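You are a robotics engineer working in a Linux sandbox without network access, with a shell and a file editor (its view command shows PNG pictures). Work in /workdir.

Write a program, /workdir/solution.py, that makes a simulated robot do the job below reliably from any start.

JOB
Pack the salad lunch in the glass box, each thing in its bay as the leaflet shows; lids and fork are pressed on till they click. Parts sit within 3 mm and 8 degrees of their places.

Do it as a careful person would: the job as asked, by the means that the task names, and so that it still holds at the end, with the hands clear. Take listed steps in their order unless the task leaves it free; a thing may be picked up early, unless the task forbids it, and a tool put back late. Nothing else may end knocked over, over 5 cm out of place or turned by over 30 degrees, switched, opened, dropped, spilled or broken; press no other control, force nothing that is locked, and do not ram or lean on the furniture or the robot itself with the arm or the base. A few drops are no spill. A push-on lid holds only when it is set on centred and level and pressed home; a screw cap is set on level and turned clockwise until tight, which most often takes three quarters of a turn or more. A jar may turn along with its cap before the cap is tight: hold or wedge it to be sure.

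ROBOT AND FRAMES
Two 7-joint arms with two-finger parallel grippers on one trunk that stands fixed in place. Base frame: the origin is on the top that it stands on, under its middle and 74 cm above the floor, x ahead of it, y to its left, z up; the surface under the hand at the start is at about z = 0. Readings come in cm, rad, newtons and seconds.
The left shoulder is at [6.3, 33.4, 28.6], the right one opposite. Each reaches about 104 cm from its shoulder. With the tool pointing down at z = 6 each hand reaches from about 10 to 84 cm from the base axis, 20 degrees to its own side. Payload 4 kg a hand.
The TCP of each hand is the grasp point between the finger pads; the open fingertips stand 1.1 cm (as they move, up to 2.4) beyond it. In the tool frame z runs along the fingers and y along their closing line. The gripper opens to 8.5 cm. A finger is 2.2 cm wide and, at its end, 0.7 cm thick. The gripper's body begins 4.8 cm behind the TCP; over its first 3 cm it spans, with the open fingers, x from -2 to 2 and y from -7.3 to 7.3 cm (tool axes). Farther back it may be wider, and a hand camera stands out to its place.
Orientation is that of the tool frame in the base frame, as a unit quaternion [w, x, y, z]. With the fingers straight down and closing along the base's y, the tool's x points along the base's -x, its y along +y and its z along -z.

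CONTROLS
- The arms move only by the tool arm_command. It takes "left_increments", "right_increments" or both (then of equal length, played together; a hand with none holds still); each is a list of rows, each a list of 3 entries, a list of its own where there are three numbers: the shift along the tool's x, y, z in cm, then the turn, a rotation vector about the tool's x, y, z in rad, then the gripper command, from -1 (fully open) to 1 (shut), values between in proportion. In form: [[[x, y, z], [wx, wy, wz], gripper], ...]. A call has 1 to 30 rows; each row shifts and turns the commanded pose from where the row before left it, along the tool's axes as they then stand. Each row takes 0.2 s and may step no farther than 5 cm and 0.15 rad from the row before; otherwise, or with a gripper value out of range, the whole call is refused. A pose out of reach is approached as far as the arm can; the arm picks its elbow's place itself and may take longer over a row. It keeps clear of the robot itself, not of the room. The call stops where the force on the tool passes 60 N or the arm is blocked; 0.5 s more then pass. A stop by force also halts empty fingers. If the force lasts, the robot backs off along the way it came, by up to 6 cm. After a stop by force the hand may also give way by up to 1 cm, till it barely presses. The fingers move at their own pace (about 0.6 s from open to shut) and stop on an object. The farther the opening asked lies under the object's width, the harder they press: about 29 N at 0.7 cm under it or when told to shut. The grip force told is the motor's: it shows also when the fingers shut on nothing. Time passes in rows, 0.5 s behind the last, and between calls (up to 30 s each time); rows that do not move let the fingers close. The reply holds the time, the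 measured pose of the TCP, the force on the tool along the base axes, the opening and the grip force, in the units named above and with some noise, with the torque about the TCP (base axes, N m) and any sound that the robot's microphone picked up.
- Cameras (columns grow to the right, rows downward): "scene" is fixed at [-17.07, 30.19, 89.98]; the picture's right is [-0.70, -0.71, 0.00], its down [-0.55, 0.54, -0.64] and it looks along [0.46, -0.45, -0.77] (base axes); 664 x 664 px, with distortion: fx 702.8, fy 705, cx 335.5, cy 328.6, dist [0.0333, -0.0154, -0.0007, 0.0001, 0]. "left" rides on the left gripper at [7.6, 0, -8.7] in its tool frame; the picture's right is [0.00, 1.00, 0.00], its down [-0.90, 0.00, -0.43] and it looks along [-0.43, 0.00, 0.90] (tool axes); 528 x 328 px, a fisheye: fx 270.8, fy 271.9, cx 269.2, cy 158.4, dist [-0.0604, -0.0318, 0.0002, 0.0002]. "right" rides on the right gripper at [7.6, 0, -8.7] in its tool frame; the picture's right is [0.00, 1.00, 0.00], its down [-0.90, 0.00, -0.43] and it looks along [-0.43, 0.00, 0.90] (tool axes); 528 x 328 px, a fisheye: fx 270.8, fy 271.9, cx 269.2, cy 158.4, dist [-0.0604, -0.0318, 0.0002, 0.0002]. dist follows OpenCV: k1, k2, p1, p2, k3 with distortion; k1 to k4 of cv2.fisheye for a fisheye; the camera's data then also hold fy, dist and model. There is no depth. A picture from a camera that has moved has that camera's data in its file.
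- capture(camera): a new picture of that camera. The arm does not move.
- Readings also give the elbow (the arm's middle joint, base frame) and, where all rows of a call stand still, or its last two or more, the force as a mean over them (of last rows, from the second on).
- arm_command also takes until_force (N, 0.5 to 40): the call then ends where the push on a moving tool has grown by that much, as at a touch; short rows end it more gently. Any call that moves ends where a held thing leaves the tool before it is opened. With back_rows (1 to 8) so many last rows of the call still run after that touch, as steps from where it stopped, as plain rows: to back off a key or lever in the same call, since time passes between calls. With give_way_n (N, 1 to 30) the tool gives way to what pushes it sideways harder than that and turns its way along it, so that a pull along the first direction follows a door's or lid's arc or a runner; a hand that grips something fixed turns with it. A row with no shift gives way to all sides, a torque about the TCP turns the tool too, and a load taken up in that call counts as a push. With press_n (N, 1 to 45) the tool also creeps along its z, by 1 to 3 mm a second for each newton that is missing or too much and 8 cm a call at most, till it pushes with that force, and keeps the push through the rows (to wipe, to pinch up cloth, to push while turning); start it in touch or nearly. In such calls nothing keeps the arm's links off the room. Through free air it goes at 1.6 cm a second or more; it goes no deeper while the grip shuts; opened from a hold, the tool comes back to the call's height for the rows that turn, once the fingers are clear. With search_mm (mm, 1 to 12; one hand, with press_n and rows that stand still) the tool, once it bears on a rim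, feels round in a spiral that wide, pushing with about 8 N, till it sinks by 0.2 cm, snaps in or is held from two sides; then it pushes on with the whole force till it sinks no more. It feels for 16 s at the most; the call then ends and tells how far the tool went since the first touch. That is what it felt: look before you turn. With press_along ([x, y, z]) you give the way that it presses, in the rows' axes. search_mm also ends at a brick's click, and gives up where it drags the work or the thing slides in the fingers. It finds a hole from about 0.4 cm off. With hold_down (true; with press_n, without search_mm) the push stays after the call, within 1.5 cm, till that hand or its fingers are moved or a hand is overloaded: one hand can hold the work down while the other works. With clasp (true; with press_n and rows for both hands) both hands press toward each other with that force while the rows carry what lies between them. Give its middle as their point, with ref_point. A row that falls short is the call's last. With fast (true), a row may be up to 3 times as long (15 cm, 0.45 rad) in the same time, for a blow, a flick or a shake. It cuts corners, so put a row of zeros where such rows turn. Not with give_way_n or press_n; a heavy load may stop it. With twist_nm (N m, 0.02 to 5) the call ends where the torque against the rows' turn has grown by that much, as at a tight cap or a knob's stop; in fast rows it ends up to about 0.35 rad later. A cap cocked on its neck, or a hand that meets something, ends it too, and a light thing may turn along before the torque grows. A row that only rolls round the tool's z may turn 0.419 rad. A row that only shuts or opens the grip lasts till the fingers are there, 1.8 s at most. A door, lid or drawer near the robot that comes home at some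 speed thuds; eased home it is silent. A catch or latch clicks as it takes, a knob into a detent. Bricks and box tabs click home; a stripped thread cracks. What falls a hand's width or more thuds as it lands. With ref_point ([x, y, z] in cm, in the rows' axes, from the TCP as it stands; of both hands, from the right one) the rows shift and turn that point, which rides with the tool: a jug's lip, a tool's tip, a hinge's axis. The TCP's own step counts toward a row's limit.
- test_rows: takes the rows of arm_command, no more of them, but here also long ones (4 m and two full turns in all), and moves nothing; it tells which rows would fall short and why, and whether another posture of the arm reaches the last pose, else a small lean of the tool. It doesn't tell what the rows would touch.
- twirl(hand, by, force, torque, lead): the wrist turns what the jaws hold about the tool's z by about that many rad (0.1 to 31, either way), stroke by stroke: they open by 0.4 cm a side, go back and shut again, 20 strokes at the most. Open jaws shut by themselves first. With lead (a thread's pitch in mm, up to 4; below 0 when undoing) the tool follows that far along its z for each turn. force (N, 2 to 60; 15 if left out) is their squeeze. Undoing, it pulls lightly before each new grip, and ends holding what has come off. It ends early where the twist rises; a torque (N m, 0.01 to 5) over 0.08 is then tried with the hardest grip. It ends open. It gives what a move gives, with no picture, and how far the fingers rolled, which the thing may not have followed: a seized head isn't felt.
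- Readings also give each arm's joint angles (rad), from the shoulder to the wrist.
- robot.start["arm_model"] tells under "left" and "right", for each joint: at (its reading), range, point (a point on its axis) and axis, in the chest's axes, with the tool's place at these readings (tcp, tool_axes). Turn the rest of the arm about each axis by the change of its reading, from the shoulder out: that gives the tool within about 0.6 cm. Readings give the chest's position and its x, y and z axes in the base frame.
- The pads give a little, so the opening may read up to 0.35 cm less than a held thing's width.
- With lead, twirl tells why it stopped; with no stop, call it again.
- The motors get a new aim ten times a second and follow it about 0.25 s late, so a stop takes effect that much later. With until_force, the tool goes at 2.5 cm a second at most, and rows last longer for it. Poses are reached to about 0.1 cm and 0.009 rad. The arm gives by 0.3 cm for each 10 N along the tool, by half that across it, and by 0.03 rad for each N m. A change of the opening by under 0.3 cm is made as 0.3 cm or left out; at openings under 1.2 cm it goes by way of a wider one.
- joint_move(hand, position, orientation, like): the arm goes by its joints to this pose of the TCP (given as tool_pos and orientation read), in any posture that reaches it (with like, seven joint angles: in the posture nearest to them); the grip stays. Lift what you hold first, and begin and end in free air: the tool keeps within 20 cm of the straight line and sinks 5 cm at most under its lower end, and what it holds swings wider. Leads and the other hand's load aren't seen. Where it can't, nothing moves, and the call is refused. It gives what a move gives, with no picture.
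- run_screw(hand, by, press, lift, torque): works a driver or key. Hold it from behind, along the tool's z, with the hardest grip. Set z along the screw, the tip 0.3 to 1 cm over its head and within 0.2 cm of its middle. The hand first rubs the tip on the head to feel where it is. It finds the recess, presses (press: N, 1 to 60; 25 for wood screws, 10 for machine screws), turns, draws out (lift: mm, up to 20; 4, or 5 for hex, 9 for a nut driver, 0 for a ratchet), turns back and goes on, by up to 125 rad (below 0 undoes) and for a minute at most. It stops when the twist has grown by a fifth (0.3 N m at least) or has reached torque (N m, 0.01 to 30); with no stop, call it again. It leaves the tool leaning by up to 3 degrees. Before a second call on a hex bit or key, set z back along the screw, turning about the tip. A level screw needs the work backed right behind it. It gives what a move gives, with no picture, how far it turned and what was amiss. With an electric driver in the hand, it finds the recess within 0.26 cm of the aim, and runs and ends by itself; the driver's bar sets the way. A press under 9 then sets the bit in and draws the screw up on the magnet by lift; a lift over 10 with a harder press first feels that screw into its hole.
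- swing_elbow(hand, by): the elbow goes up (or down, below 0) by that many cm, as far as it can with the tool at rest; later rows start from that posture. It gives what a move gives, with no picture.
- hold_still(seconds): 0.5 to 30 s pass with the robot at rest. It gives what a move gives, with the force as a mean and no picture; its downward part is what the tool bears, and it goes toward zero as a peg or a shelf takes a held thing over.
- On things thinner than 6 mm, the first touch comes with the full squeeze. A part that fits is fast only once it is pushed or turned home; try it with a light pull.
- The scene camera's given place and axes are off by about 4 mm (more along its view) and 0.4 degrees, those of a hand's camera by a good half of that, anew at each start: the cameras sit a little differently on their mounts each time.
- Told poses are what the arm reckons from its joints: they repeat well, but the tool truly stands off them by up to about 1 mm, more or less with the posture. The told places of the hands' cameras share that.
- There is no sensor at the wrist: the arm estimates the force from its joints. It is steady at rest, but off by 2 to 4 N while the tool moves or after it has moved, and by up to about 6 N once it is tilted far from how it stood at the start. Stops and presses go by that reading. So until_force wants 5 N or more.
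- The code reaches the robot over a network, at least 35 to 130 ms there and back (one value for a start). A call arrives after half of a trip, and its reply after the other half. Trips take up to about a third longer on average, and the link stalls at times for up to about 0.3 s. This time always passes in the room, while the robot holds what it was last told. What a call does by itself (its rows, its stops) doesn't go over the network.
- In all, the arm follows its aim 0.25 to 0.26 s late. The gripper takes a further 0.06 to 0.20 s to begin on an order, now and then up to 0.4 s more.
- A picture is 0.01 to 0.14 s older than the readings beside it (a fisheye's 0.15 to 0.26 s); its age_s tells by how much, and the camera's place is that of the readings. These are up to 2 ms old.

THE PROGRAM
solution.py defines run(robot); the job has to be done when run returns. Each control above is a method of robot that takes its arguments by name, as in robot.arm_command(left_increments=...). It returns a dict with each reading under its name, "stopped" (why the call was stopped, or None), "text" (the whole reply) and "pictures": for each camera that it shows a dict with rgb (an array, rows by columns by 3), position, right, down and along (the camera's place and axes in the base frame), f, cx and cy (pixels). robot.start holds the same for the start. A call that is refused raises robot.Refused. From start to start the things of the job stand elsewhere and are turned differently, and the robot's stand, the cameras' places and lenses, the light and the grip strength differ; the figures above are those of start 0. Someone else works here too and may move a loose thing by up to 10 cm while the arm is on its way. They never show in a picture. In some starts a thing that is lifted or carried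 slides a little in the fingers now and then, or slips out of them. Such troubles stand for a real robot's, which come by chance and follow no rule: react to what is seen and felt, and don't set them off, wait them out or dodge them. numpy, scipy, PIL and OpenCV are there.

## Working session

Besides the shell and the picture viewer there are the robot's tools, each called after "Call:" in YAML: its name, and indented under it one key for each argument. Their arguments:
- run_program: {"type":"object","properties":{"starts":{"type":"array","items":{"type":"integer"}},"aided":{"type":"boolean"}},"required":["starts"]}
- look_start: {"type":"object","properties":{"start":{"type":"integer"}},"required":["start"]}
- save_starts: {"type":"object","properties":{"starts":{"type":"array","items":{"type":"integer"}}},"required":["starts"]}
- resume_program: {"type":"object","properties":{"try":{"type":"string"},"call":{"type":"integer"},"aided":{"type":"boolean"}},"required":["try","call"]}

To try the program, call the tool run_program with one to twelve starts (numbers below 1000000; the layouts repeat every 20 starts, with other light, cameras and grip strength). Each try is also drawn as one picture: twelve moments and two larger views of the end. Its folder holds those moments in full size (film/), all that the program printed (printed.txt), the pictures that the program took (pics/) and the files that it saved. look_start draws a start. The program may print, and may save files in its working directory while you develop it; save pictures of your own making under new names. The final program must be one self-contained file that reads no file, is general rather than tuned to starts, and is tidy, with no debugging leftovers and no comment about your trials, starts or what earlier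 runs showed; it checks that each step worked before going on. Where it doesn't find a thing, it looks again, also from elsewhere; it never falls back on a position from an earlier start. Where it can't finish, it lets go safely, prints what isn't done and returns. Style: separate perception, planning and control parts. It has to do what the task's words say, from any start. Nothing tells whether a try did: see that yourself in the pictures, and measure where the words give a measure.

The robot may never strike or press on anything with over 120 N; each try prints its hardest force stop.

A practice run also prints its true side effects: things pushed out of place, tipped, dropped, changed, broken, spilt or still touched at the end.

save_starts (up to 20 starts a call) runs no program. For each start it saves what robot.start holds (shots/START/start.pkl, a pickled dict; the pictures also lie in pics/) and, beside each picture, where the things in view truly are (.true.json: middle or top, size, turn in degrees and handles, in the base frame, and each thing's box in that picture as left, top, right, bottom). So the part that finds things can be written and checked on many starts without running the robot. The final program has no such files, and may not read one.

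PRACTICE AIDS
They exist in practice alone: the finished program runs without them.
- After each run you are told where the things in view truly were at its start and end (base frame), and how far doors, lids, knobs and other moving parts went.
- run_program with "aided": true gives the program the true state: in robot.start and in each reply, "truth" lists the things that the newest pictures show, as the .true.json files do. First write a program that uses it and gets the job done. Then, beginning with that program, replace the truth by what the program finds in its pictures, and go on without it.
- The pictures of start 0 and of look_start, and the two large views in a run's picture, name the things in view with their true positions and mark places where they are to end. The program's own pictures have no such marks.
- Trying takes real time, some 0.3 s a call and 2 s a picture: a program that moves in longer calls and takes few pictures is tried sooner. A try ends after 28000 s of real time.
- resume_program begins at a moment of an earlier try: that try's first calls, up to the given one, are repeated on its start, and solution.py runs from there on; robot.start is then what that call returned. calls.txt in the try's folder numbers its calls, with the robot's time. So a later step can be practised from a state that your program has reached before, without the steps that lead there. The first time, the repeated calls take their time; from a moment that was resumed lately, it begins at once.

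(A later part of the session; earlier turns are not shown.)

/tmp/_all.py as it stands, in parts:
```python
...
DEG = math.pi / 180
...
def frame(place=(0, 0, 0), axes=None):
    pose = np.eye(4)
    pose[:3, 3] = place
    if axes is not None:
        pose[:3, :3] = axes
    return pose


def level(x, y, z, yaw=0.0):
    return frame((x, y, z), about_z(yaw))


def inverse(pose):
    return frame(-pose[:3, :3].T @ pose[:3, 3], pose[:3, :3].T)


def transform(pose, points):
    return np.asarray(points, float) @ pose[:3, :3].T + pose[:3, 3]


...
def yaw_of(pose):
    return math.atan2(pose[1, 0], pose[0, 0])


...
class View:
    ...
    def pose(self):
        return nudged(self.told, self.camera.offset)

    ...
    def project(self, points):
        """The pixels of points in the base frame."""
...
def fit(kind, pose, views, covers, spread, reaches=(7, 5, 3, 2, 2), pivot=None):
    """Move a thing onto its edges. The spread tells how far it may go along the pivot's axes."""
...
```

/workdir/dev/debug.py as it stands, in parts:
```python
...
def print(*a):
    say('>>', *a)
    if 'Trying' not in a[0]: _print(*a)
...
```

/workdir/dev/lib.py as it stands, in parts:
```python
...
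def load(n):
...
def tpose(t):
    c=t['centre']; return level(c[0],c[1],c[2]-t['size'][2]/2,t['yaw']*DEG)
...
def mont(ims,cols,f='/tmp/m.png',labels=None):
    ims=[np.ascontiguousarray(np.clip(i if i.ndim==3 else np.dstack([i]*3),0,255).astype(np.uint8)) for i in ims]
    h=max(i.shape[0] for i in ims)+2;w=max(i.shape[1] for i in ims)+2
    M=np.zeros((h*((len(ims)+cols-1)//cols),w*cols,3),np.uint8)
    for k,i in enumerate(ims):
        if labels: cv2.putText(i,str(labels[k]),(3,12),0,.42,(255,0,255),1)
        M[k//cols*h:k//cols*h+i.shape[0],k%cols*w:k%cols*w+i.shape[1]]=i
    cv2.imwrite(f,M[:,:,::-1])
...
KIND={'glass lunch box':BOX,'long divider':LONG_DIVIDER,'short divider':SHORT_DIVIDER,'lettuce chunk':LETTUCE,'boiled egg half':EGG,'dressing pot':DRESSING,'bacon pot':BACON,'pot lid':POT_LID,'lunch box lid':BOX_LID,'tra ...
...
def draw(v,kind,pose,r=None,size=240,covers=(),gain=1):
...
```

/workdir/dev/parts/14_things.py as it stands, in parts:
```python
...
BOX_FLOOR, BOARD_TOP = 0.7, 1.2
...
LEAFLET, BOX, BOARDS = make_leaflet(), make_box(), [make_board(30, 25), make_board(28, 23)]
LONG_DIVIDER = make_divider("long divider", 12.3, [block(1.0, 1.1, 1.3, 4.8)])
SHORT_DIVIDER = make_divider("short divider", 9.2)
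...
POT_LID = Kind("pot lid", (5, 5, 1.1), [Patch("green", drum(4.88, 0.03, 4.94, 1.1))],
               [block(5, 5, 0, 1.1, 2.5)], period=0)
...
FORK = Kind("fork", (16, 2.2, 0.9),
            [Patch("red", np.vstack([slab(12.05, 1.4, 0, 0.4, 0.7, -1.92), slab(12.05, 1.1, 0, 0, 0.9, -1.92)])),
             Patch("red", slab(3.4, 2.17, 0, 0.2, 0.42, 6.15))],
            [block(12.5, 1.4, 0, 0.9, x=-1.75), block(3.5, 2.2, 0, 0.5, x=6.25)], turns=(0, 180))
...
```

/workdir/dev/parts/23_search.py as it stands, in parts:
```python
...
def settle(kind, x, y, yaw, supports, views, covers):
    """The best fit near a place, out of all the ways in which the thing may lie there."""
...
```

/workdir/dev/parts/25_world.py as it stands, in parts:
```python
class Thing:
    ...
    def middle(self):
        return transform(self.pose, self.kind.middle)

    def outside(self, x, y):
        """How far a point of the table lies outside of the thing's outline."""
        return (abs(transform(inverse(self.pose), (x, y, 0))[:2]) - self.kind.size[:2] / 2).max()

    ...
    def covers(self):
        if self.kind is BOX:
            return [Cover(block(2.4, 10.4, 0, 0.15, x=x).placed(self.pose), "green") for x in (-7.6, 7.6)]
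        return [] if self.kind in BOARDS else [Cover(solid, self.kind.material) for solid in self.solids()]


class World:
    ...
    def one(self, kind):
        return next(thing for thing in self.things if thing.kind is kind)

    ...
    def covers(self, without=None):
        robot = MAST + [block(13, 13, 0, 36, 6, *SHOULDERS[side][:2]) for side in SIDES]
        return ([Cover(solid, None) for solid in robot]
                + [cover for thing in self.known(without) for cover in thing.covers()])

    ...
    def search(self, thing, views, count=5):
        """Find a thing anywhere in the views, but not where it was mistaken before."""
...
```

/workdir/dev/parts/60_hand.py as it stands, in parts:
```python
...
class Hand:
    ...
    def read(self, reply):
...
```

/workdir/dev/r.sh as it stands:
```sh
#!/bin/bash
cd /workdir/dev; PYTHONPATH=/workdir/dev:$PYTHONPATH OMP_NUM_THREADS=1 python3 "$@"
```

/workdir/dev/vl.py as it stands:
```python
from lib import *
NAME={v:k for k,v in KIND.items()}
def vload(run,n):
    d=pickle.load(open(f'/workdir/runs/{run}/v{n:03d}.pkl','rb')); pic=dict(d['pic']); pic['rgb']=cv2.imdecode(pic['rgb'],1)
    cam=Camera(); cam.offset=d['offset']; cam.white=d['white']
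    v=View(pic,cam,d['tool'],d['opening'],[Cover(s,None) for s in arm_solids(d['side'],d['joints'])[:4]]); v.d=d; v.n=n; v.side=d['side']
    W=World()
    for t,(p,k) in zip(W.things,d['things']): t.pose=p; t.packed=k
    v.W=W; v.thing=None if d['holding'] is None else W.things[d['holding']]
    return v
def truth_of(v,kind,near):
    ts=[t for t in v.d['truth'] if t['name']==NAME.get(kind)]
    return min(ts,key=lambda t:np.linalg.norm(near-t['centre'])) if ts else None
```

```bash
cd /workdir/runs; grep -A32 "^#713 >>" 023_start1/log.txt | cut -c1-170; sed -n '715,760p' 023_start1/calls.txt | cut -c1-200 | head -5; grep -B14 -A25 "^#652 >>" 023_start15/log.txt | cut -c1-170
```

```text
#713 >> Trying again, since the arm stopped: stopped (right hand): the held thing left the tool; the commanded pose is now the measured one.
#723 search fork True [126, 127, 128] [30.17 22.78  1.65] err [-0.13  0.08 -0.05] y-0 t0/180
#732 measure fork True [129, 130] (0.64, 221) [30.33 22.71  1.65] err [ 0.03  0.01 -0.05] y-0 t0/180
#732 plan fork left  w1.4 final cost 0.6+0.4+0.4 lean 0/0 open 3.4/2.1 0.3s
#740   grip True 1.41 42.0 last look 131 (0.61, 164) err [ 0.09  0.04 -0.05] y-0 t0/180
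#746   follow box lid True [132] (0.69, 39) err [ 0.15 -0.    0.  ] y-0 t0/0
#749     touch [-0.02 -0.02  0.55] z 10.63
#754   press False [29.02 -1.71 10.63]
#754   let go off [-0.01 -0.03 -0.05] 1.41 41.7
#763 measure fork True [133, 134] (0.66, 166) [28.13 -1.86  8.2 ] err [ 0.03 -0.06  0.  ] y-0 t0/180
#767     touch [-0.05 -0.01  0.44] z 11.01
#771   press False [28.09 -1.88 10.99]
#780 measure fork True [135, 136] (0.69, 166) [28.16 -1.86  8.2 ] err [ 0.06 -0.06  0.  ] y-0 t0/180
#784     touch [-0.01  0.05  0.44] z 11.01
#788   press False [28.17 -1.82 10.99]
#797 measure fork True [137, 138] (0.67, 166) [28.15 -1.87  8.2 ] err [0.05 0.03 0.  ] y-0 t0/180
#801     touch [-0.03  0.04  0.44] z 11.01
#805   press False [28.12 -1.84 10.99]
#814 measure fork True [139, 140] (0.69, 166) [28.17 -1.87  8.2 ] err [0.07 0.03 0.  ] y-0 t0/180
#818     touch [-0.03  0.03  0.42] z 10.99
#822   press False [28.15 -1.84 10.98]
#831 measure fork True [141, 142] (0.7, 166) [28.16 -1.9   8.2 ] err [0.06 0.   0.  ] y-0 t0/180
#835     touch [-0.02  0.04  0.43] z 11.00
#839   press False [28.14 -1.87 10.98]
#848 measure fork True [143, 144] (0.71, 166) [28.17 -1.9   8.2 ] err [0.07 0.   0.  ] y-0 t0/180
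#852     touch [-0.    0.01  0.42] z 10.99
#856   press False [28.17 -1.89 10.98]
#865 measure fork True [145, 146] (0.69, 166) [28.18 -1.89  8.2 ] err [0.08 0.01 0.  ] y-0 t0/180
#869     touch [-0.03 -0.04  0.43] z 11.00
#873   press False [28.17 -1.95 10.99]
#882 measure fork True [147, 148] (0.71, 166) [28.19 -1.89  8.2 ] err [0.09 0.01 0.  ] y-0 t0/180
#886     touch [ 0.03 -0.    0.44] z 11.01
#890   press False [28.23 -1.91 10.99]
715 1443.4 s hold_still
716 1443.5 s capture
717 1449.3 s joint_move
718 1450.5 s hold_still
719 1450.6 s capture
#597     touch [0.03 0.07 0.6 ] z 6.92
#599   ! arm_command heard: snap
#599   press True [25.08  7.    6.73]
#608 measure pot lid True [104, 105] (0.77, 63) [25.11  6.85  3.85] err [ 0.01 -0.15 -0.05] y-0 t0/0
#608 plan pot lid right  w4.9 final cost 0.0+2.2+0.8 lean 0/0 open 5.5/5.6 13.3s
#616   grip True 4.97 25.6 last look 106 (0.66, 47) err [ 0.01 -0.13 -0.05] y-0 t0/0
#622   follow glass box True [107] (0.0, 18) err [-0.04 -0.29 -0.05] y-0 t0/0
#625     touch [-0.01  0.01  0.61] z 5.61
#625   let go off [-0.    0.01  0.01] 4.97 25.3
#635 measure pot lid True [108, 109] (0.62, 35) [25.18  6.37  3.85] err [-0.02 -0.13 -0.05] y-0 t0/0
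#642 measure box lid True [110, 111] (0.84, 192) [ 36.51 -18.12   2.55] err [-0.19 -0.12 -0.05] y-1 t0/0
#642 plan box lid right  w2.4 final cost 0.0+0.1+0.0 lean 0/0 open 4.4/3.1 0.0s
#650   grip True 2.4 25.9 last look 112 (0.75, 51) err [-0.14 -0.15 -0.05] y-1 t0/0
#652   ! arm_command stopped in row 7 (right hand): the held thing left the tool; the commanded pose is now the measured one
#652 >> Trying again, since the arm stopped: stopped in row 7 (right hand): the held thing left the tool; the commanded pose is now the measured one.
#662 search box lid True [113, 114, 115] [ 36.43 -17.98   2.55] err [-0.17 -0.08 -0.05] y-0 t0/0
#669 measure box lid True [116, 117] (0.86, 193) [ 36.52 -18.03   2.55] err [-0.08 -0.13 -0.05] y-0 t0/0
#669 plan box lid right  w2.4 final cost 0.0+0.1+0.0 lean 0/0 open 4.4/3.1 0.0s
#677   grip True 2.4 25.9 last look 118 (0.76, 49) err [-0.   -0.13 -0.05] y-0 t0/0
#683   follow glass box True [119] (0.0, 0) err [-0.04 -0.29 -0.05] y-0 t0/0
#686     touch [-0.01  0.06  0.7 ] z 9.50
#688   ! arm_command heard: snap
#688   press True [28.92 10.95  9.37]
#688   let go off [-0.03  0.13 -0.03] 2.4 26.3
#698 measure box lid True [120, 121] (0.77, 200) [28.85 10.91  7.1 ] err [-0.15 -0.19  0.  ] y-0 t0/0
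#698 plan fork None 0.4s
#707 measure fork True [122, 123] (0.74, 220) [23.66 44.28  1.65] err [-0.04 -0.02 -0.05] y-0 t0/0
#707 plan fork left  w1.4 final cost 0.9+0.5+0.8 lean 8/8 open 3.4/2.1 0.2s
#715   grip True 1.39 26.1 last look 124 (0.69, 134) err [-0.05  0.03 -0.05] y-0 t0/0
#721   follow box lid True [125] (0.71, 42) err [-0.02 -0.01  0.  ] y0 t0/0
#724     touch [0.01 0.06 0.67] z 10.73
#726   ! arm_command heard: snap
#726   press True [29.13 12.2  10.59]
#726   let go off [ 0.02  0.13 -0.07] 1.39 25.7
#735 measure fork True [126, 127] (0.74, 165) [28.95 11.11  8.2 ] err [-0.05  0.01  0.  ] y0 t0/0
#735 >> The lunch is packed.
#737 pictures 127 cpu 107
```

```bash
cd /workdir/runs; sed -n '/^#39[0-9] /,/^#597/p' 023_start15/log.txt | cut -c1-150 | grep -v "follow" | head -70
```

```text
#390 measure dressing pot True [72, 73] (0.71, 198) [31.56  5.9   2.4 ] err [ 0.06 -0.    0.  ] y0 t0/0
#397 measure bacon pot True [74, 75] (0.76, 200) [ 23.1  -13.52   2.9 ] err [ 0.   -0.02 -0.  ] y0 t0/0
#397 plan bacon pot left  w4.3 final cost 0.5+0.0+0.3 lean 0/0 open 6.3/5.0 3.2s
#405   grip True 4.27 25.8 last look 76 (0.66, 137) err [-0.08  0.05 -0.  ] y0 t0/0
#414   lower blocked at [ 0.    0.04 -0.44]
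#422   lower blocked at [ 0.01  0.02 -0.41]
#430   lower blocked at [-0.01  0.01 -0.43]
#431 >> Trying again, since the bacon pot does not go into its place.
#436   let go off [ 0.01 -0.04 -0.43] 4.27 25.3
#446 measure bacon pot True [80, 81] (0.68, 199) [ 23.13 -13.62   2.9 ] err [-0.07 -0.02 -0.  ] y0 t0/0
#446 plan bacon pot left  w4.3 final cost 0.5+0.0+0.3 lean 0/0 open 6.3/5.0 3.1s
#454   grip True 4.27 25.7 last look 82 (0.62, 136) err [-0.13  0.07 -0.  ] y0 t0/0
#463     touch [ 0.03 -0.    0.63] z 4.73
#463   let go off [ 0.04 -0.    0.03] 4.27 25.3
#473 measure bacon pot True [84, 85] (0.65, 196) [25.12  6.8   2.4 ] err [0.02 0.1  0.  ] y0 t0/0
#480 measure pot lid True [86, 87] (0.64, 112) [ 15.32 -21.71   0.55] err [ 0.02  0.09 -0.05] y0 t0/0
#480 plan pot lid left  w4.9 final cost 0.0+0.0+0.8 lean 0/0 open 6.9/5.6 2.2s
#488   grip True 4.97 25.8 last look 88 (0.48, 83) err [ 0.06  0.03 -0.05] y0 t0/0
#497     touch [-0.02 -0.    0.72] z 5.70
#501   press False [31.68  5.79  5.19]
#501   let go off [ 0.1  -0.11 -0.39] 4.97 25.4
#511 measure pot lid True [90, 91] (0.76, 65) [31.67  5.79  3.85] err [-0.03 -0.01 -0.15] y0 t0/0
#515     touch [0.04 0.   0.59] z 6.91
#517   ! arm_command heard: snap
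#517   press True [31.74  5.76  6.73]
#526 measure pot lid True [92, 93] (0.68, 48) [31.67  5.77  3.85] err [-0.03 -0.03 -0.05] y0 t0/0
#526 plan pot lid left  w4.9 final cost 0.0+1.4+0.8 lean 0/0 open 6.3/5.6 9.8s
#534   grip True 4.97 25.4 last look 94 (0.41, 23) err [-0.03 -0.03 -0.05] y0 t0/0
#543     touch [0.03 0.01 0.57] z 5.63
#543   let go off [ 0.03  0.01 -0.03] 4.97 25.5
#553 measure pot lid True [96, 97] (0.68, 70) [31.39  5.91  3.85] err [-0.01  0.01 -0.05] y0 t0/0
#562 measure pot lid True [98, 99] (0.73, 111) [ 24.89 -29.78   1.75] err [-0.11 -0.08 -0.05] y-0 t0/0
#562 plan pot lid right  w4.9 final cost 0.7+0.0+0.8 lean 16/16 open 6.9/5.6 3.7s
#570   grip True 4.97 25.6 last look 100 (0.78, 79) err [-0.03 -0.13 -0.05] y-0 t0/0
#579     touch [-0.04  0.03  0.72] z 5.95
#583   press False [24.71  7.04  5.11]
#583   let go off [ 0.09  0.18 -0.72] 4.97 25.4
#593 measure pot lid True [102, 103] (0.71, 50) [25.03  6.84  3.85] err [-0.07 -0.16 -0.15] y-0 t0/0
#597     touch [0.03 0.07 0.6 ] z 6.92
```

```bash
cd /workdir/dev; cat lib.py | head -50; cat > /tmp/a.py <<'E'
from vl import *
ims=[];lab=[]
for run,n in (('023_start1',129),('023_start1',130),('023_start1',131),('023_start1',133),('023_start19',1),('023_start15',122),('023_start15',123),('023_start15',124)):
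    if n==1: run,n='023_start15',126
    v=vload(run,n); th=v.W.one(FORK); c=v.project(th.middle).astype(int)
    im=cv2.getRectSubPix(v.rgb,(220,220),tuple(map(float,c))); im=cv2.resize(im,(440,440),interpolation=cv2.INTER_CUBIC)
    ims.append(np.clip(im*(150/np.median(v.rgb[100:250,150:400])),0,255).astype(np.uint8)); lab.append(f'{run}:{n}')
mont(ims,4,labels=lab)
E
./r.sh /tmp/a.py
```

```text
import glob, pickle, sys, os, time
_src=''.join(open(f).read() for f in sorted(glob.glob('/workdir/dev/parts/[0-9]*.py')))
open('/tmp/_all.py','w').write(_src)
exec(compile(_src,'/tmp/_all.py','exec'))
np.set_printoptions(precision=3,suppress=True,linewidth=200)
def load(n):
    d=pickle.load(open(f'/workdir/dev/data/{n}.pkl','rb')); cams={s:Camera() for s in SIDES}; vs=[]
    for e in d['log']:
        v=View(e['pic'],cams[e['side']],e['tool'],e['opening']); v.label=e['label']; v.side=e['side']; vs.append(v)
        ps=postures(v.side,v.tool)
        if ps and v.label=='survey': v.covers=[Cover(q,None) for q in arm_solids(v.side,ps[0].joints)[:4]]
    T={}
    for t in d['truth']: T.setdefault(t['name'],[]).append(t)
    return vs,cams,T
def tpose(t):
    c=t['centre']; return level(c[0],c[1],c[2]-t['size'][2]/2,t['yaw']*DEG)
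def ortho(v,pose,xr,yr,res,img=None):
    xs=np.arange(xr[0],xr[1],1/res); ys=np.arange(yr[1],yr[0],-1/res)
    P=transform(pose,np.stack(np.broadcast_arrays(xs[None,:],ys[:,None],0.),-1)); uv=v.project(P).astype(np.float32)
    return cv2.remap(v.rgb if img is None else img,uv[...,0],uv[...,1],cv2.INTER_CUBIC)
def mont(ims,cols,f='/tmp/m.png',labels=None):
    ims=[np.ascontiguousarray(np.clip(i if i.ndim==3 else np.dstack([i]*3),0,255).astype(np.uint8)) for i in ims]
    h=max(i.shape[0] for i in ims)+2;w=max(i.shape[1] for i in ims)+2
    M=np.zeros((h*((len(ims)+cols-1)//cols),w*cols,3),np.uint8)
    for k,i in enumerate(ims):
        if labels: cv2.putText(i,str(labels[k]),(3,12),0,.42,(255,0,255),1)
        M[k//cols*h:k//cols*h+i.shape[0],k%cols*w:k%cols*w+i.shape[1]]=i
    cv2.imwrite(f,M[:,:,::-1])
def crop(v,p,r,size,img=None):
    uv=v.project(np.array(p,float)); s=size/(2*r)
    return cv2.warpAffine(v.rgb if img is None else img,np.array([[s,0,size/2-s*uv[0]],[0,s,size/2-s*uv[1]]]),(size,size),flags=cv2.INTER_CUBIC)
KIND={'glass lunch box':BOX,'long divider':LONG_DIVIDER,'short divider':SHORT_DIVIDER,'lettuce chunk':LETTUCE,'boiled egg half':EGG,'dressing pot':DRESSING,'bacon pot':BACON,'pot lid':POT_LID,'lunch box lid':BOX_LID,'travel fork':FORK}
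def ready(n,cal=True,keep=None):
    vs,cams,T=load(n); T['_box']={}
    for s in SIDES:
        cams[s].balance([v for v in vs if v.side==s and v.label=='survey'])
        if cal: T['_box'][s]=calibrate(cams[s],tpose(T['glass lunch box'][0]),[v for v in vs if v.side==s and v.label=='box'],[])
    for v in vs: v.layers={}
    if keep: vs=[v for v in vs if v.label in keep]
    return vs,cams,T
def tcovers(T,me):
    return [Cover(s.placed(tpose(t)),KIND[k].patches[0].material) for k in KIND if k!='glass lunch box' for t in T[k] if t is not me for s in KIND[k].solids]
def draw(v,kind,pose,r=None,size=240,covers=(),gain=1):
    mid=transform(pose,kind.middle); uv=v.project(mid)
    if r is None: r=1.25*abs(v.project(transform(pose,kind.hull))-uv).max()
    im=np.clip(crop(v,mid,r,size)*float(gain),0,255).astype(np.uint8); s=size/(2*r)
    for p in kind.patches_at(pose):
        e=find_edges(p,pose,v,covers,2)
        if e is None: continue
        for q,o,w in zip(v.project(e.points),e.offsets,e.strengths):
```

View /tmp/m.png

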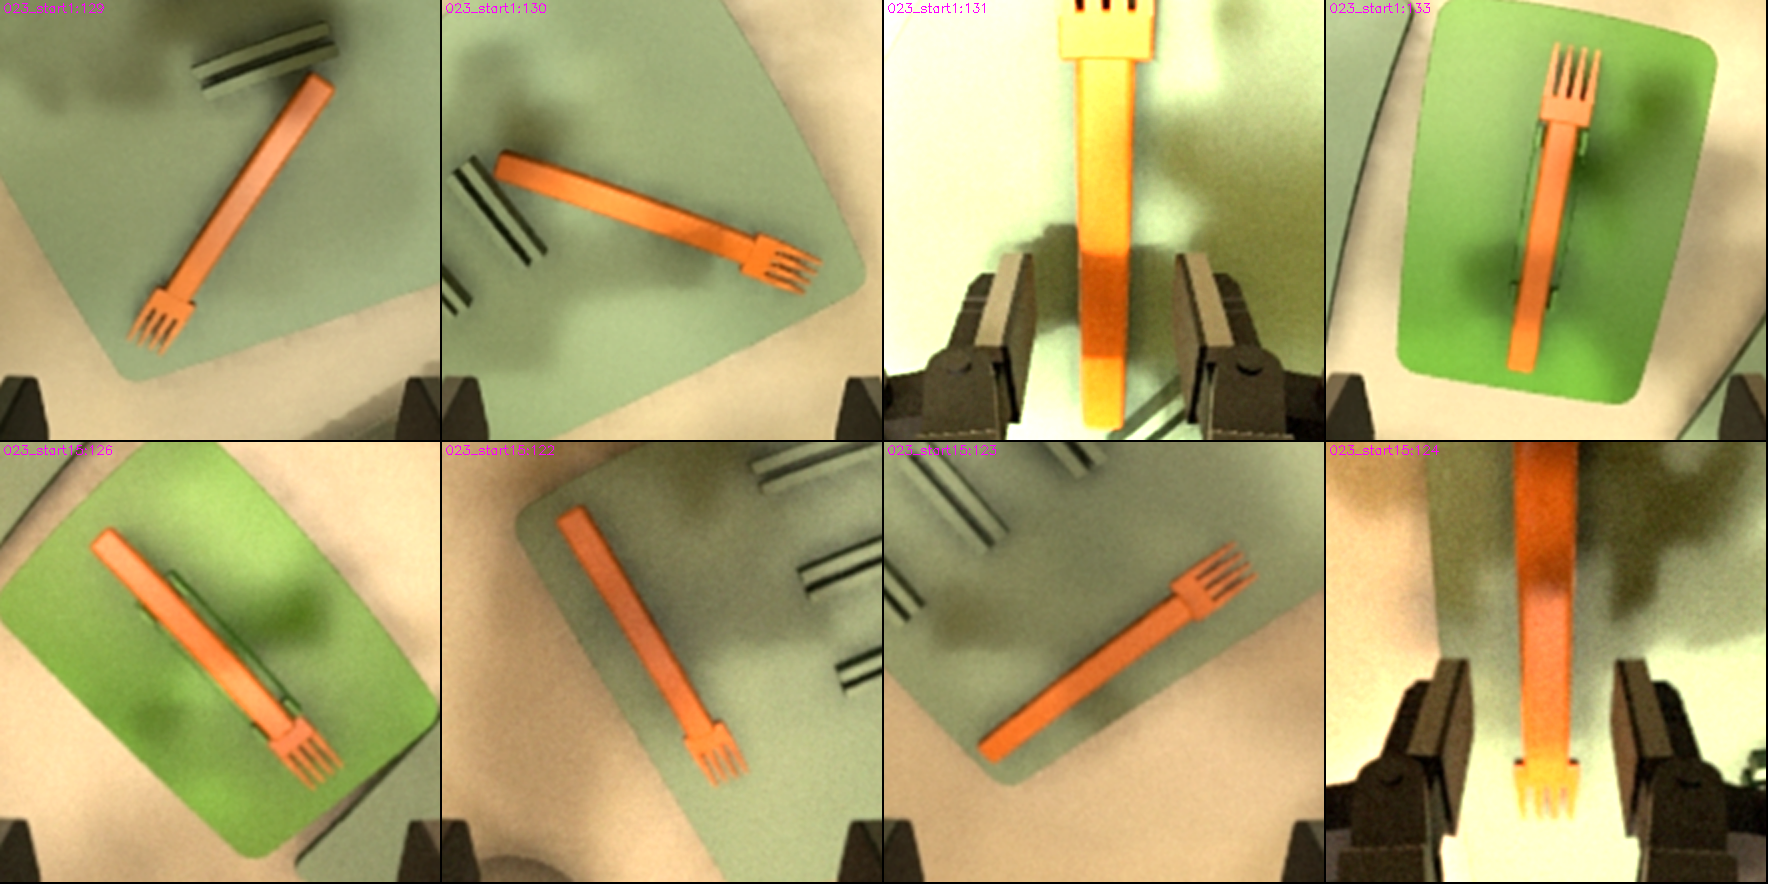

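```bash
cd /workdir/runs; for s in 0 1 4 5 15 16 17 18 19 13; do echo "== $s: $(grep 'follow glass box' 023_start$s/log.txt | sed -E 's/.*\] \([0-9.]+, ([0-9]+)\) err \[ *([-0-9.]+) +([-0-9.]+).*/\1:\2,\3/' | tr '\n' ' ')"; done; cd ../dev; cat > fin.py <<'E'
from vl import *
import re
for run in sorted(glob.glob('/workdir/runs/'+sys.argv[1]+'_*')):
    last={}; box=None
    for f in sorted(glob.glob(run+'/v*.pkl')):
        T=pickle.load(open(f,'rb'))['truth']; b=[t for t in T if t['name']=='glass lunch box']
        if not b: continue
        B=tpose(b[0])
        if B[1,0]>0: B=B@level(0,0,0,math.pi)
        if box is not None and B[:3,0]@box[:3,0]<0: B=B@level(0,0,0,math.pi)
        box=B
        for t in T:
            k=KIND.get(t['name'])
            if k in (None,BOX): continue
            p=transform(inverse(B),t['centre'])
            if abs(p[0])<9 and abs(p[1])<6 and p[2]<8.4: last[(k.name,np.sign(p[0]) if k in(SHORT_DIVIDER,POT_LID) else 0,np.sign(p[1]) if k is POT_LID else 0)]=(p,t['yaw']*DEG-yaw_of(B),t['tilt'])
    out=[]
    for (n,_,_),(p,y,tl) in last.items():
        ref={'long divider':(0,0),'short divider':(4.87,0),'box lid':(0,0),'fork':(0,0)}.get(n,(4.83,3.18))
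        d=abs(p[:2])-ref; out.append(f"{n.split()[0][:3]}{n.split()[-1][0]} {np.linalg.norm(d):.2f}"+('*' if np.linalg.norm(d)>.22 else '')+(f' t{tl}' if tl>2 else ''))
    print(run.split('_')[-1],' '.join(out))
E
./r.sh fin.py 023
```

```text
== 0: 187:0.04,0.03 189:0.03,-0.02 190:0.03,-0. 186:0.03,0.05 187:0.01,0.09 177:0.02,-0.02 97:0.01,0.02 97:0.03,0.04 119:0.05,0.04 119:0.06,0.04 66:0.04,-0.05 136:0.04,-0.03 78:0.01,-0.01 49:0.11,0.04 36:0.11,0.04 47:0.11,0.04 18:0.11,0.04 19:0.11,0.04 0:0.13,0.05 
== 1: 178:-0.04,0.1 95:-0.05,0.05 42:0.06,-0.01 68:0.07,-0.03 67:0.04,-0.01 68:0.05,-0.05 69:0.1,-0.01 89:0.07,-0.02 92:-0.07,0.11 133:0.06,-0.03 130:0.1,-0.02 73:-0.05,0.1 76:0.08,-0.01 23:-0.04,0.12 0:-0.04,0.1 
== 4: 170:-0.,-0.04 67:0.04,-0.03 67:0.02,-0.09 93:-0.,-0.01 92:-0.,-0.03 32:-0.,-0.04 8:0.02,-0.11 130:0.02,-0.11 132:-0.04,-0.12 21:0.01,-0.12 24:0.01,-0.12 0:0.01,-0.1 
== 5: 176:-0.01,0.01 94:-0.,-0.04 38:-0.04,-0.02 73:-0.04,-0.01 122:0.05,-0.04 42:0.03,-0.04 123:0.02,0.01 131:0.02,-0.08 35:0.01,0. 79:0.03,-0.02 23:0.02,-0.02 27:0.01,-0. 0:0.05,-0.03 
== 15: 168:-0.06,0. 178:-0.07,-0.14 66:-0.06,0.02 97:-0.07,0.01 100:-0.08,0.01 75:-0.14,-0.3 93:-0.18,-0.28 58:-0.07,0.02 42:-0.03,0.01 29:-0.03,0.01 29:-0.03,0.01 45:-0.03,0.01 54:-0.04,0.03 34:-0.05,0.04 29:-0.06,0.04 18:-0.04,-0.29 0:-0.04,-0.29 
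== 16: 188:0.,-0.12 190:-0.01,-0.16 99:-0.08,-0.17 75:-0.08,-0.05 76:-0.03,-0.04 74:-0.06,-0.07 75:-0.05,-0.05 74:-0.05,-0.05 100:0.,-0.15 93:-0.01,-0.02 138:-0.1,-0.14 41:0.,-0.1 24:-0.03,-0.15 20:-0.11,-0.13 27:-0.09,-0.04 0:0.02,-0.02 
== 17: 183:-0.01,0.06 184:-0.01,0.05 174:-0.,0.04 96:0.,0.13 63:-0.,0.04 74:0.01,0.01 74:0.01,0.03 39:0.08,-0.05 96:0.11,-0.01 118:-0.06,0.11 117:-0.08,0.09 134:0.13,0.04 45:0.14,-0.03 81:0.14,-0.03 9:0.14,-0.03 15:0.14,-0.03 0:0.11,-0. 
== 18: 183:-0.07,-0. 97:-0.08,-0.01 97:-0.07,0. 95:-0.07,0.01 95:-0.06,-0.01 136:-0.07,-0.03 40:-0.04,-0.02 82:-0.06,0.01 27:-0.04,-0.03 0:-0.04,-0.12 
== 19: 168:0.06,0.07 72:0.05,0.08 70:0.03,0.05 114:0.05,0.06 111:0.06,0.05 58:0.09,0.04 35:-0.02,0.13 78:0.03,0.05 47:0.05,0.04 3:0.08,0.02 0:-0.03,0.01 
== 13: 187:0.04,-0. 74:0.07,0.03 97:0.04,0.01 73:0.03,0. 73:0.07,-0.01 73:0.06,0.01 74:0.07,0.01 73:0.07,-0.01 119:0.06,-0.01 67:0.08,0.13 62:0.07,0.06 135:0.06,0.01 48:0.06,0.01 25:0.06,0.01 1:0.08,0.07 34:0.11,0.08 0:0.1,0.1 
start0 lond 0.00 shod 0.05 shod 0.05 letl 0.03 egge 0.11 drep 0.09 bacp 0.12 potl 0.09 potl 0.12 boxl 0.00 forf 0.00
start1 lond 0.00 shod 0.05 shod 0.05 letl 0.11 egge 0.03 drep 0.10 bacp 0.01 potl 0.10 potl 0.01 boxl 0.00 forf 0.14 t180
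start13 lond 0.00 shod 0.03 shod 0.11 letl 0.07 egge 0.20 drep 0.02 bacp 0.07 potl 0.02 potl 0.07 boxl 0.00 forf 0.00
start15 lond 0.10 shod 0.08 shod 0.03 letl 0.05 egge 0.18 drep 0.08 bacp 0.26* potl 0.08 potl 0.26* boxl 0.00 forf 0.00
start16 lond 0.00 shod 0.04 shod 0.04 letl 0.09 egge 0.07 drep 0.03 bacp 0.13 potl 0.03 potl 0.13 boxl 0.00
start17 lond 0.00 shod 0.06 shod 0.07 letl 0.09 egge 0.10 drep 0.36* bacp 0.09 potl 0.36* potl 0.09 boxl 0.00 forf 0.00
start18 lond 0.10 shod 0.04 shod 0.04 letl 0.07 egge 0.05 drep 0.15 bacp 0.17 potl 0.15 potl 0.17 boxl 0.00 forf 0.00
start19 lond 0.10 shod 0.10 shod 0.03 letl 0.04 egge 0.09 drep 0.07 bacp 0.19 potl 0.07 potl 0.19 boxl 0.00 forf 0.00
start4 lond 0.00 shod 0.03 shod 0.12 letl 0.05 egge 0.05 drep 0.35* bacp 0.15 potl 0.35* potl 0.15 boxl 0.00 forf 0.00
start5 lond 0.00 shod 0.03 shod 0.03 letl 0.11 egge 0.04 drep 0.04 bacp 0.12 potl 0.04 potl 0.12 boxl 0.00 forf 0.00
```

```bash
cd /workdir/runs; grep -n "pot" 023_start4/log.txt | cut -c1-150 | tail -12; sed -n '/^#40[0-9] /,/^#47/p' 023_start4/log.txt | cut -c1-150 | head -30; echo; sed -n '/^#4[4-9][0-9] /,/^#62/p' 023_start17/log.txt | cut -c1-150 | head -60
```

```text
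52:#339 measure dressing pot True [67, 68] (0.76, 190) [19.31  2.43  2.4 ] err [0.01 0.03 0.  ] y0 t0/0
53:#349 measure bacon pot True [69, 70] (0.73, 196) [25.21 -6.15  2.3 ] err [ 0.01 -0.15 -0.  ] y-0 t21/20
54:#355 measure bacon pot True [69, 70, 71, 72] (0.7, 370) [25.18 -6.16  2.26] err [-0.02 -0.16 -0.04] y-0 t21/20
55:#355 plan bacon pot right  w4.3 final cost 0.5+0.0+0.2 lean 21/0 open 6.3/5.0 2.1s
60:#382 measure bacon pot True [75, 76] (0.73, 199) [17.6   8.49  2.4 ] err [ 0.   -0.11 -0.  ] y-0 t0/0
61:#393 measure pot lid True [77, 78] (0.85, 109) [  8.67 -21.48   0.55] err [ 0.07 -0.08 -0.05] y0 t0/0
62:#393 plan pot lid left  w4.9 final cost 0.4+0.0+0.8 lean 8/8 open 6.9/5.6 3.5s
68:#427 measure pot lid True [81, 82] (0.7, 61) [19.34  2.22  3.85] err [ 0.04  0.02 -0.15] y-0 t0/0
72:#442 measure pot lid True [83, 84] (0.77, 48) [19.34  2.2   3.85] err [ 0.04  0.   -0.05] y-0 t0/0
73:#451 measure pot lid True [85, 86] (0.85, 111) [ 23.07 -34.71   1.75] err [-0.03 -0.11 -0.05] y0 t0/0
74:#451 plan pot lid right  w4.9 final cost 0.7+0.1+0.8 lean 16/16 open 6.9/5.6 3.7s
82:#483 measure pot lid True [89, 90] (0.77, 61) [17.59  8.57  3.85] err [-0.01 -0.13 -0.05] y0 t0/0
#403   grip True 4.96 27.4 last look 79 (0.36, 77) err [ 0.07 -0.08 -0.05] y0 t0/0
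#409   follow glass box True [80] (0.03, 21) err [ 0.01 -0.12 -0.05] y1 t0/0
#412     touch [-0.01  0.05  0.72] z 5.90
#417   press False [19.46  1.94  5.19]
#417   let go off [ 0.06 -0.17 -0.59] 4.96 27.6
#427 measure pot lid True [81, 82] (0.7, 61) [19.34  2.22  3.85] err [ 0.04  0.02 -0.15] y-0 t0/0
#431     touch [-0.01 -0.04  0.6 ] z 6.92
#433   ! arm_command heard: snap
#433   press True [19.34  2.17  6.76]
#442 measure pot lid True [83, 84] (0.77, 48) [19.34  2.2   3.85] err [ 0.04  0.   -0.05] y-0 t0/0
#451 measure pot lid True [85, 86] (0.85, 111) [ 23.07 -34.71   1.75] err [-0.03 -0.11 -0.05] y0 t0/0
#451 plan pot lid right  w4.9 final cost 0.7+0.1+0.8 lean 16/16 open 6.9/5.6 3.7s
#459   grip True 4.91 27.5 last look 87 (0.75, 80) err [-0.09 -0.07 -0.05] y0 t0/0
#465   follow glass box True [88] (0.11, 24) err [ 0.01 -0.12 -0.05] y1 t0/0
#468     touch [-0.01  0.05  0.75] z 5.88
#469     touch [-0.    0.07  0.75] z 5.88
#473   ! arm_command heard: snap

#440   follow glass box True [79] (0.66, 134) err [ 0.13  0.04 -0.05] y-1 t0/0
#443     touch [0.   0.03 0.57] z 4.68
#443   let go off [-0.    0.03 -0.03] 4.28 33.7
#453 measure dressing pot True [80, 81] (0.63, 196) [31.37  5.89  2.4 ] err [-0.03  0.09  0.  ] y0 t0/0
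#463 measure bacon pot True [82, 83] (0.71, 194) [43.31 -8.62  2.9 ] err [ 0.11 -0.02 -0.  ] y0 t0/0
#463 plan bacon pot right  w4.3 final cost 0.5+0.0+0.2 lean 0/0 open 6.3/5.0 2.4s
#471   grip True 4.28 34.0 last look 84 (0.65, 132) err [ 0.07 -0.1  -0.  ] y0 t0/0
#477   follow glass box True [85] (0.57, 45) err [ 0.14 -0.03 -0.05] y-0 t0/0
#480     touch [ 0.03 -0.    0.6 ] z 4.71
#480   let go off [ 0.02 -0.01 -0.  ] 4.28 33.7
#490 measure bacon pot True [86, 87] (0.7, 193) [25.18  5.5   2.4 ] err [ 0.18  0.   -0.  ] y0 t0/0
#500 measure pot lid True [88, 89] (0.75, 112) [ 19.64 -17.04   1.75] err [ 0.04  0.06 -0.05] y0 t0/0
#500 plan pot lid left  w4.9 final cost 0.0+0.0+0.8 lean 0/0 open 6.9/5.6 2.3s
#508   grip True 4.96 34.0 last look 90 (0.69, 81) err [ 0.01  0.16 -0.05] y0 t0/0
#514   follow glass box True [91] (0.69, 81) err [ 0.14 -0.03 -0.05] y-0 t0/0
#516     touch [-0.    0.    0.25] z 6.48
#518     touch [-0.03 -0.08  0.71] z 5.79
#522   ! arm_command heard: snap
#522   press True [31.5   5.7   5.65]
#522   let go off [ 0.03 -0.1  -0.03] 4.96 33.9
#532 measure pot lid True [92, 93] (0.73, 58) [31.51  5.71  3.85] err [-0.09  0.01 -0.05] y0 t0/0
#541 measure pot lid True [94, 95] (0.82, 108) [ 23.21 -29.59   1.75] err [ 0.11  0.01 -0.05] y0 t0/0
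#541 plan pot lid right  w4.9 final cost 0.7+0.1+0.8 lean 16/16 open 6.9/5.6 3.5s
#549   grip True 4.92 34.0 last look 96 (0.77, 77) err [ 0.14  0.02 -0.05] y0 t0/0
#555   follow glass box True [97] (0.1, 9) err [ 0.14 -0.03 -0.05] y-0 t0/0
#558     touch [0.04 0.06 0.7 ] z 5.93
#561   ! arm_command heard: snap
#561   press True [25.73  5.65  5.77]
#561   let go off [ 0.1   0.09 -0.06] 4.92 33.6
#571 measure pot lid True [98, 99] (0.7, 45) [25.28  5.59  3.85] err [ 0.18 -0.01 -0.05] y0 t0/0
#571 plan pot lid right  w4.9 final cost 0.0+1.7+0.8 lean 0/0 open 5.8/5.6 11.0s
#579   grip True 4.92 33.5 last look 100 (0.28, 15) err [ 0.18 -0.01 -0.05] y0 t0/0
#585   follow glass box True [101] (0.28, 15) err [ 0.14 -0.03 -0.05] y-0 t0/0
#588     touch [ 0.02 -0.03  0.55] z 5.64
#588   let go off [ 0.02 -0.03 -0.05] 4.92 34.1
#598 measure pot lid True [102, 103] (0.71, 44) [25.02  5.39  3.85] err [ 0.12 -0.01 -0.05] y0 t0/0
#605 measure box lid True [104, 105] (0.91, 200) [ 40.47 -24.86   2.46] err [ 0.07  0.04 -0.04] y-1 t4/4
#605 plan box lid right  w2.4 final cost 0.0+0.0+0.0 lean 4/0 open 4.4/3.1 0.0s
#613   grip True 2.4 34.0 last look 106 (0.77, 53) err [ 0.03  0.06 -0.04] y-1 t4/4
#619   follow glass box True [107] (0.0, 0) err [ 0.11 -0.   -0.05] y-0 t0/0
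#622     touch [-0.07 -0.03  0.66] z 9.47
```

```bash
cd /workdir/dev; sed -n '50,70p' lib.py; cat > /tmp/a.py <<'E'
from vl import *
ims=[];lab=[]
for run,n in (('023_start16',39),('023_start16',40),('023_start17',39),('023_start17',40),('023_start1',62),('023_start1',63),('023_start13',33),('023_start13',34)):
    v=vload(run,n); th=min([t for t in v.W.things if t.kind is SHORT_DIVIDER and not t.packed],key=lambda t:math.dist(t.middle,v.W.box.middle))
    ims.append(draw(v,SHORT_DIVIDER,th.pose,r=100,size=400,covers=v.W.covers(th),gain=150/np.median(v.rgb[100:250,150:400]))); lab.append(f'{run}:{n}')
mont(ims,4,labels=lab)
E
./r.sh /tmp/a.py
```

```text
        for q,o,w in zip(v.project(e.points),e.offsets,e.strengths):
            x,y=((q-uv)*s+size/2).round().astype(int); g=w*math.exp(-(o/1.1)**2)
            cv2.circle(im,(x,y),1,(0,0,255) if g>.5 else (255,0,0),-1)
    return im
```

View /tmp/m.png

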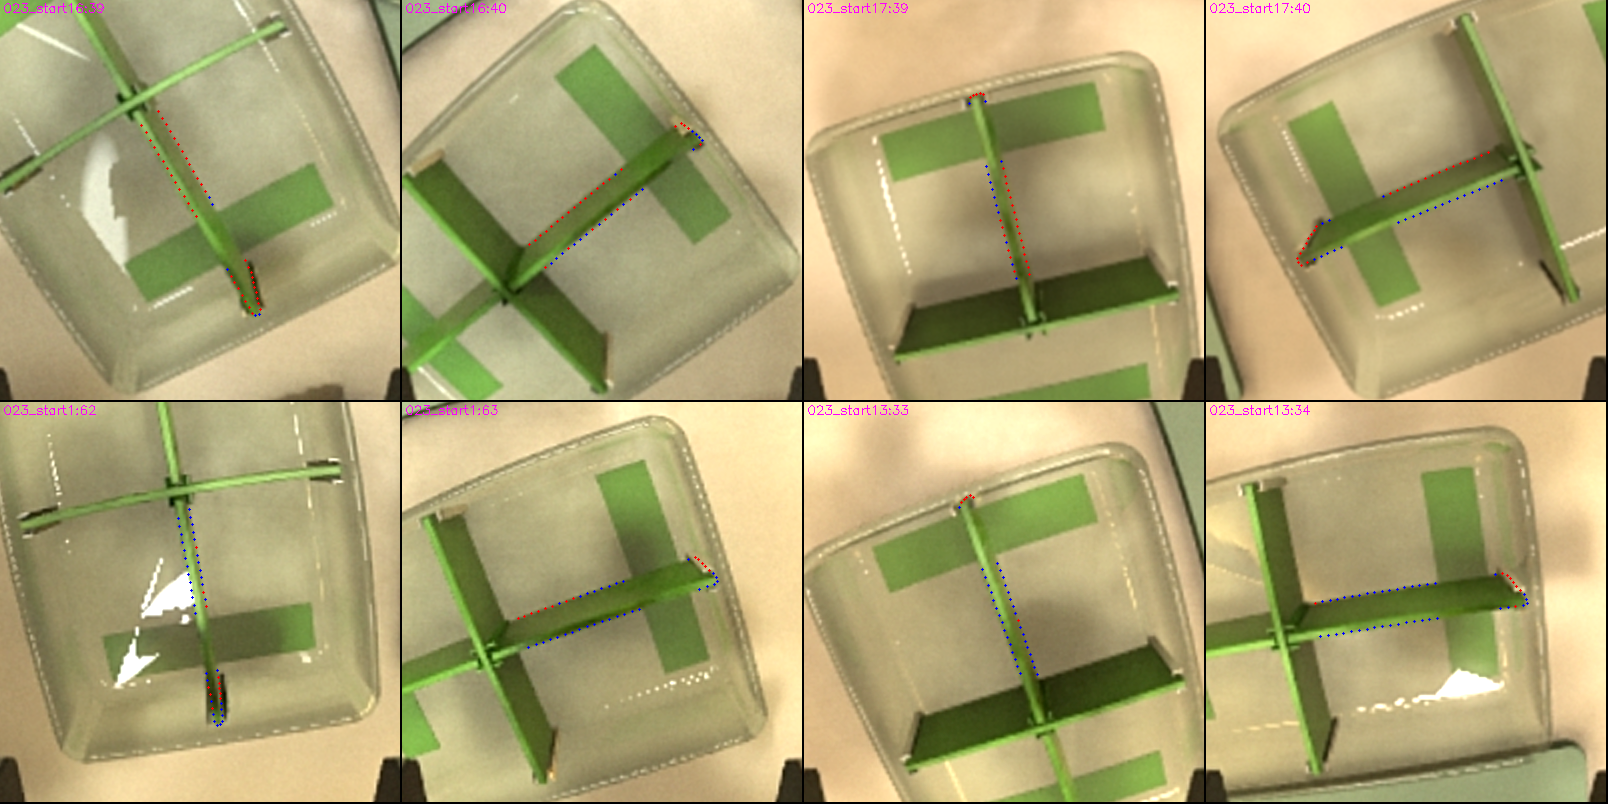

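```bash
cd /workdir/dev; cat ed.py; cat > /tmp/a.py <<'E'
from vl import *
import re
# all in-box measurements of handled dividers
for run in sorted(glob.glob('/workdir/runs/02[0-3]_*')):
    L=open(run+'/log.txt').read().split('\n'); r=run.split('/')[-1]; out=[]
    for i,l in enumerate(L):
        m=re.search(r'measure (short|long) divider \w+ \[(\d+), (\d+)\] ',l)
        if m and any('let go' in x for x in L[i-1:i]):
            vs=[vload(r,int(m[2])),vload(r,int(m[3]))]; W=vs[1].W; kind=SHORT_DIVIDER if m[1]=='short' else LONG_DIVIDER
            th=min([t for t in W.things if t.kind is kind and not t.packed],key=lambda t:math.dist(t.middle,W.box.middle))
            if W.box.outside(*th.middle[:2])>0: continue
            cov=W.covers(th); piv=frame(th.middle,th.pose[:3,:3])
            a=fit(kind,th.pose,vs,cov,np.array([.05,.3,1e-3,1e-4,1e-4,.05]),(5,3,2,2),piv)
            b=settle(kind,*th.middle[:2],yaw_of(th.pose),[BOX_FLOOR],vs,cov)
            t=truth_of(vs[1],kind,th.middle); e=transform(a.pose,kind.middle)-t['centre']
            out.append(f"{m[1][0]} {a.score:.2f}/{b.score:.2f}"+(f" t{t['tilt']} z{t['centre'][2]}" if t['tilt']>1 or t['centre'][2]>3.2 else '')+(f' e{e.round(1)}' if abs(e).max()>.2 else ''))
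    print(r,' | '.join(out))
E
./r.sh /tmp/a.py
```

```text
def sub(f,a,b):
    import glob
    f=glob.glob(f'/workdir/dev/parts/{f}*.py')[0] if f[0].isdigit() else f
    s=open(f).read(); assert s.count(a)>=1,(f,a); open(f,'w').write(s.replace(a,b))
def between(f,a,b,new):
    import glob
    f=glob.glob(f'/workdir/dev/parts/{f}*.py')[0] if f[0].isdigit() else f
    s=open(f).read(); i=s.index(a); j=s.index(b,i+1) if b else len(s); open(f,'w').write(s[:i]+new+s[j:])
020_start10 l 0.71/0.72 | s 0.70/0.71 | s 0.66/0.66 | s 0.61/0.63
020_start12 l 0.68/0.68 | s 0.57/0.56
020_start13 l 0.62/0.60 | s 0.58/0.61 | s 0.70/0.69
020_start14 l 0.60/0.61 | s 0.64/0.65 | s 0.64/0.64
020_start2 
020_start3 
020_start8 l 0.52/0.53 | s 0.56/0.55 | s 0.63/0.64
020_start9 
021_start15 
021_start2 
021_start9 
022_start15 l 0.69/0.68 | s 0.71/0.75
022_start2 
022_start9 
023_start0 l 0.21/0.71 t30 z5.8 e[-0.4 -0.3 -2.7] | l 0.29/0.66 t29 z5.7 e[-0.   0.2 -2.6] | l 0.62/0.62 | s 0.59/0.58 | s 0.69/0.69
023_start1 l 0.63/0.63 | s 0.65/0.65 | s 0.65/0.64 | s 0.64/0.63 | s 0.56/0.65 e[1.8 0.2 0. ]
023_start13 l 0.63/0.63 | s 0.59/0.58 | s 0.72/0.73 | s 0.30/0.69 t44 z5.5 e[-2.2 -0.1  1.3] | s 0.65/0.64 | s 0.71/0.72
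023_start15 l 0.18/0.68 t31 z5.8 e[-0.6  0.4 -2.7] | l 0.67/0.68 | s 0.62/0.62 | s 0.69/0.69
023_start16 l 0.25/0.71 t30 z5.8 e[-0.   0.3 -2.7] | l 0.60/0.60 | s 0.64/0.64 | s 0.35/0.35 | s 0.47/0.45 | s 0.42/0.51 e[ 1.7  0.3 -0. ]
023_start17 l 0.31/0.73 t30 z5.8 e[-0.5  0.1 -2.7] | l 0.32/0.71 t29 z5.7 e[-0.3  0.1 -2.6] | l 0.64/0.64 | s 0.39/0.60 | s 0.03/0.50 e[ 0.2 -0.6  5.2] | s 0.55/0.55 | s 0.57/0.59
023_start18 l 0.75/0.75 | s 0.61/0.60 | s 0.68/0.70
023_start19 l 0.66/0.67 | s 0.75/0.75 | s 0.73/0.73
023_start4 l 0.64/0.65 | s 0.71/0.73 | s 0.59/0.60
023_start5 l 0.68/0.67 | s 0.71/0.74 | s 0.75/0.74 | s 0.52/0.52
```

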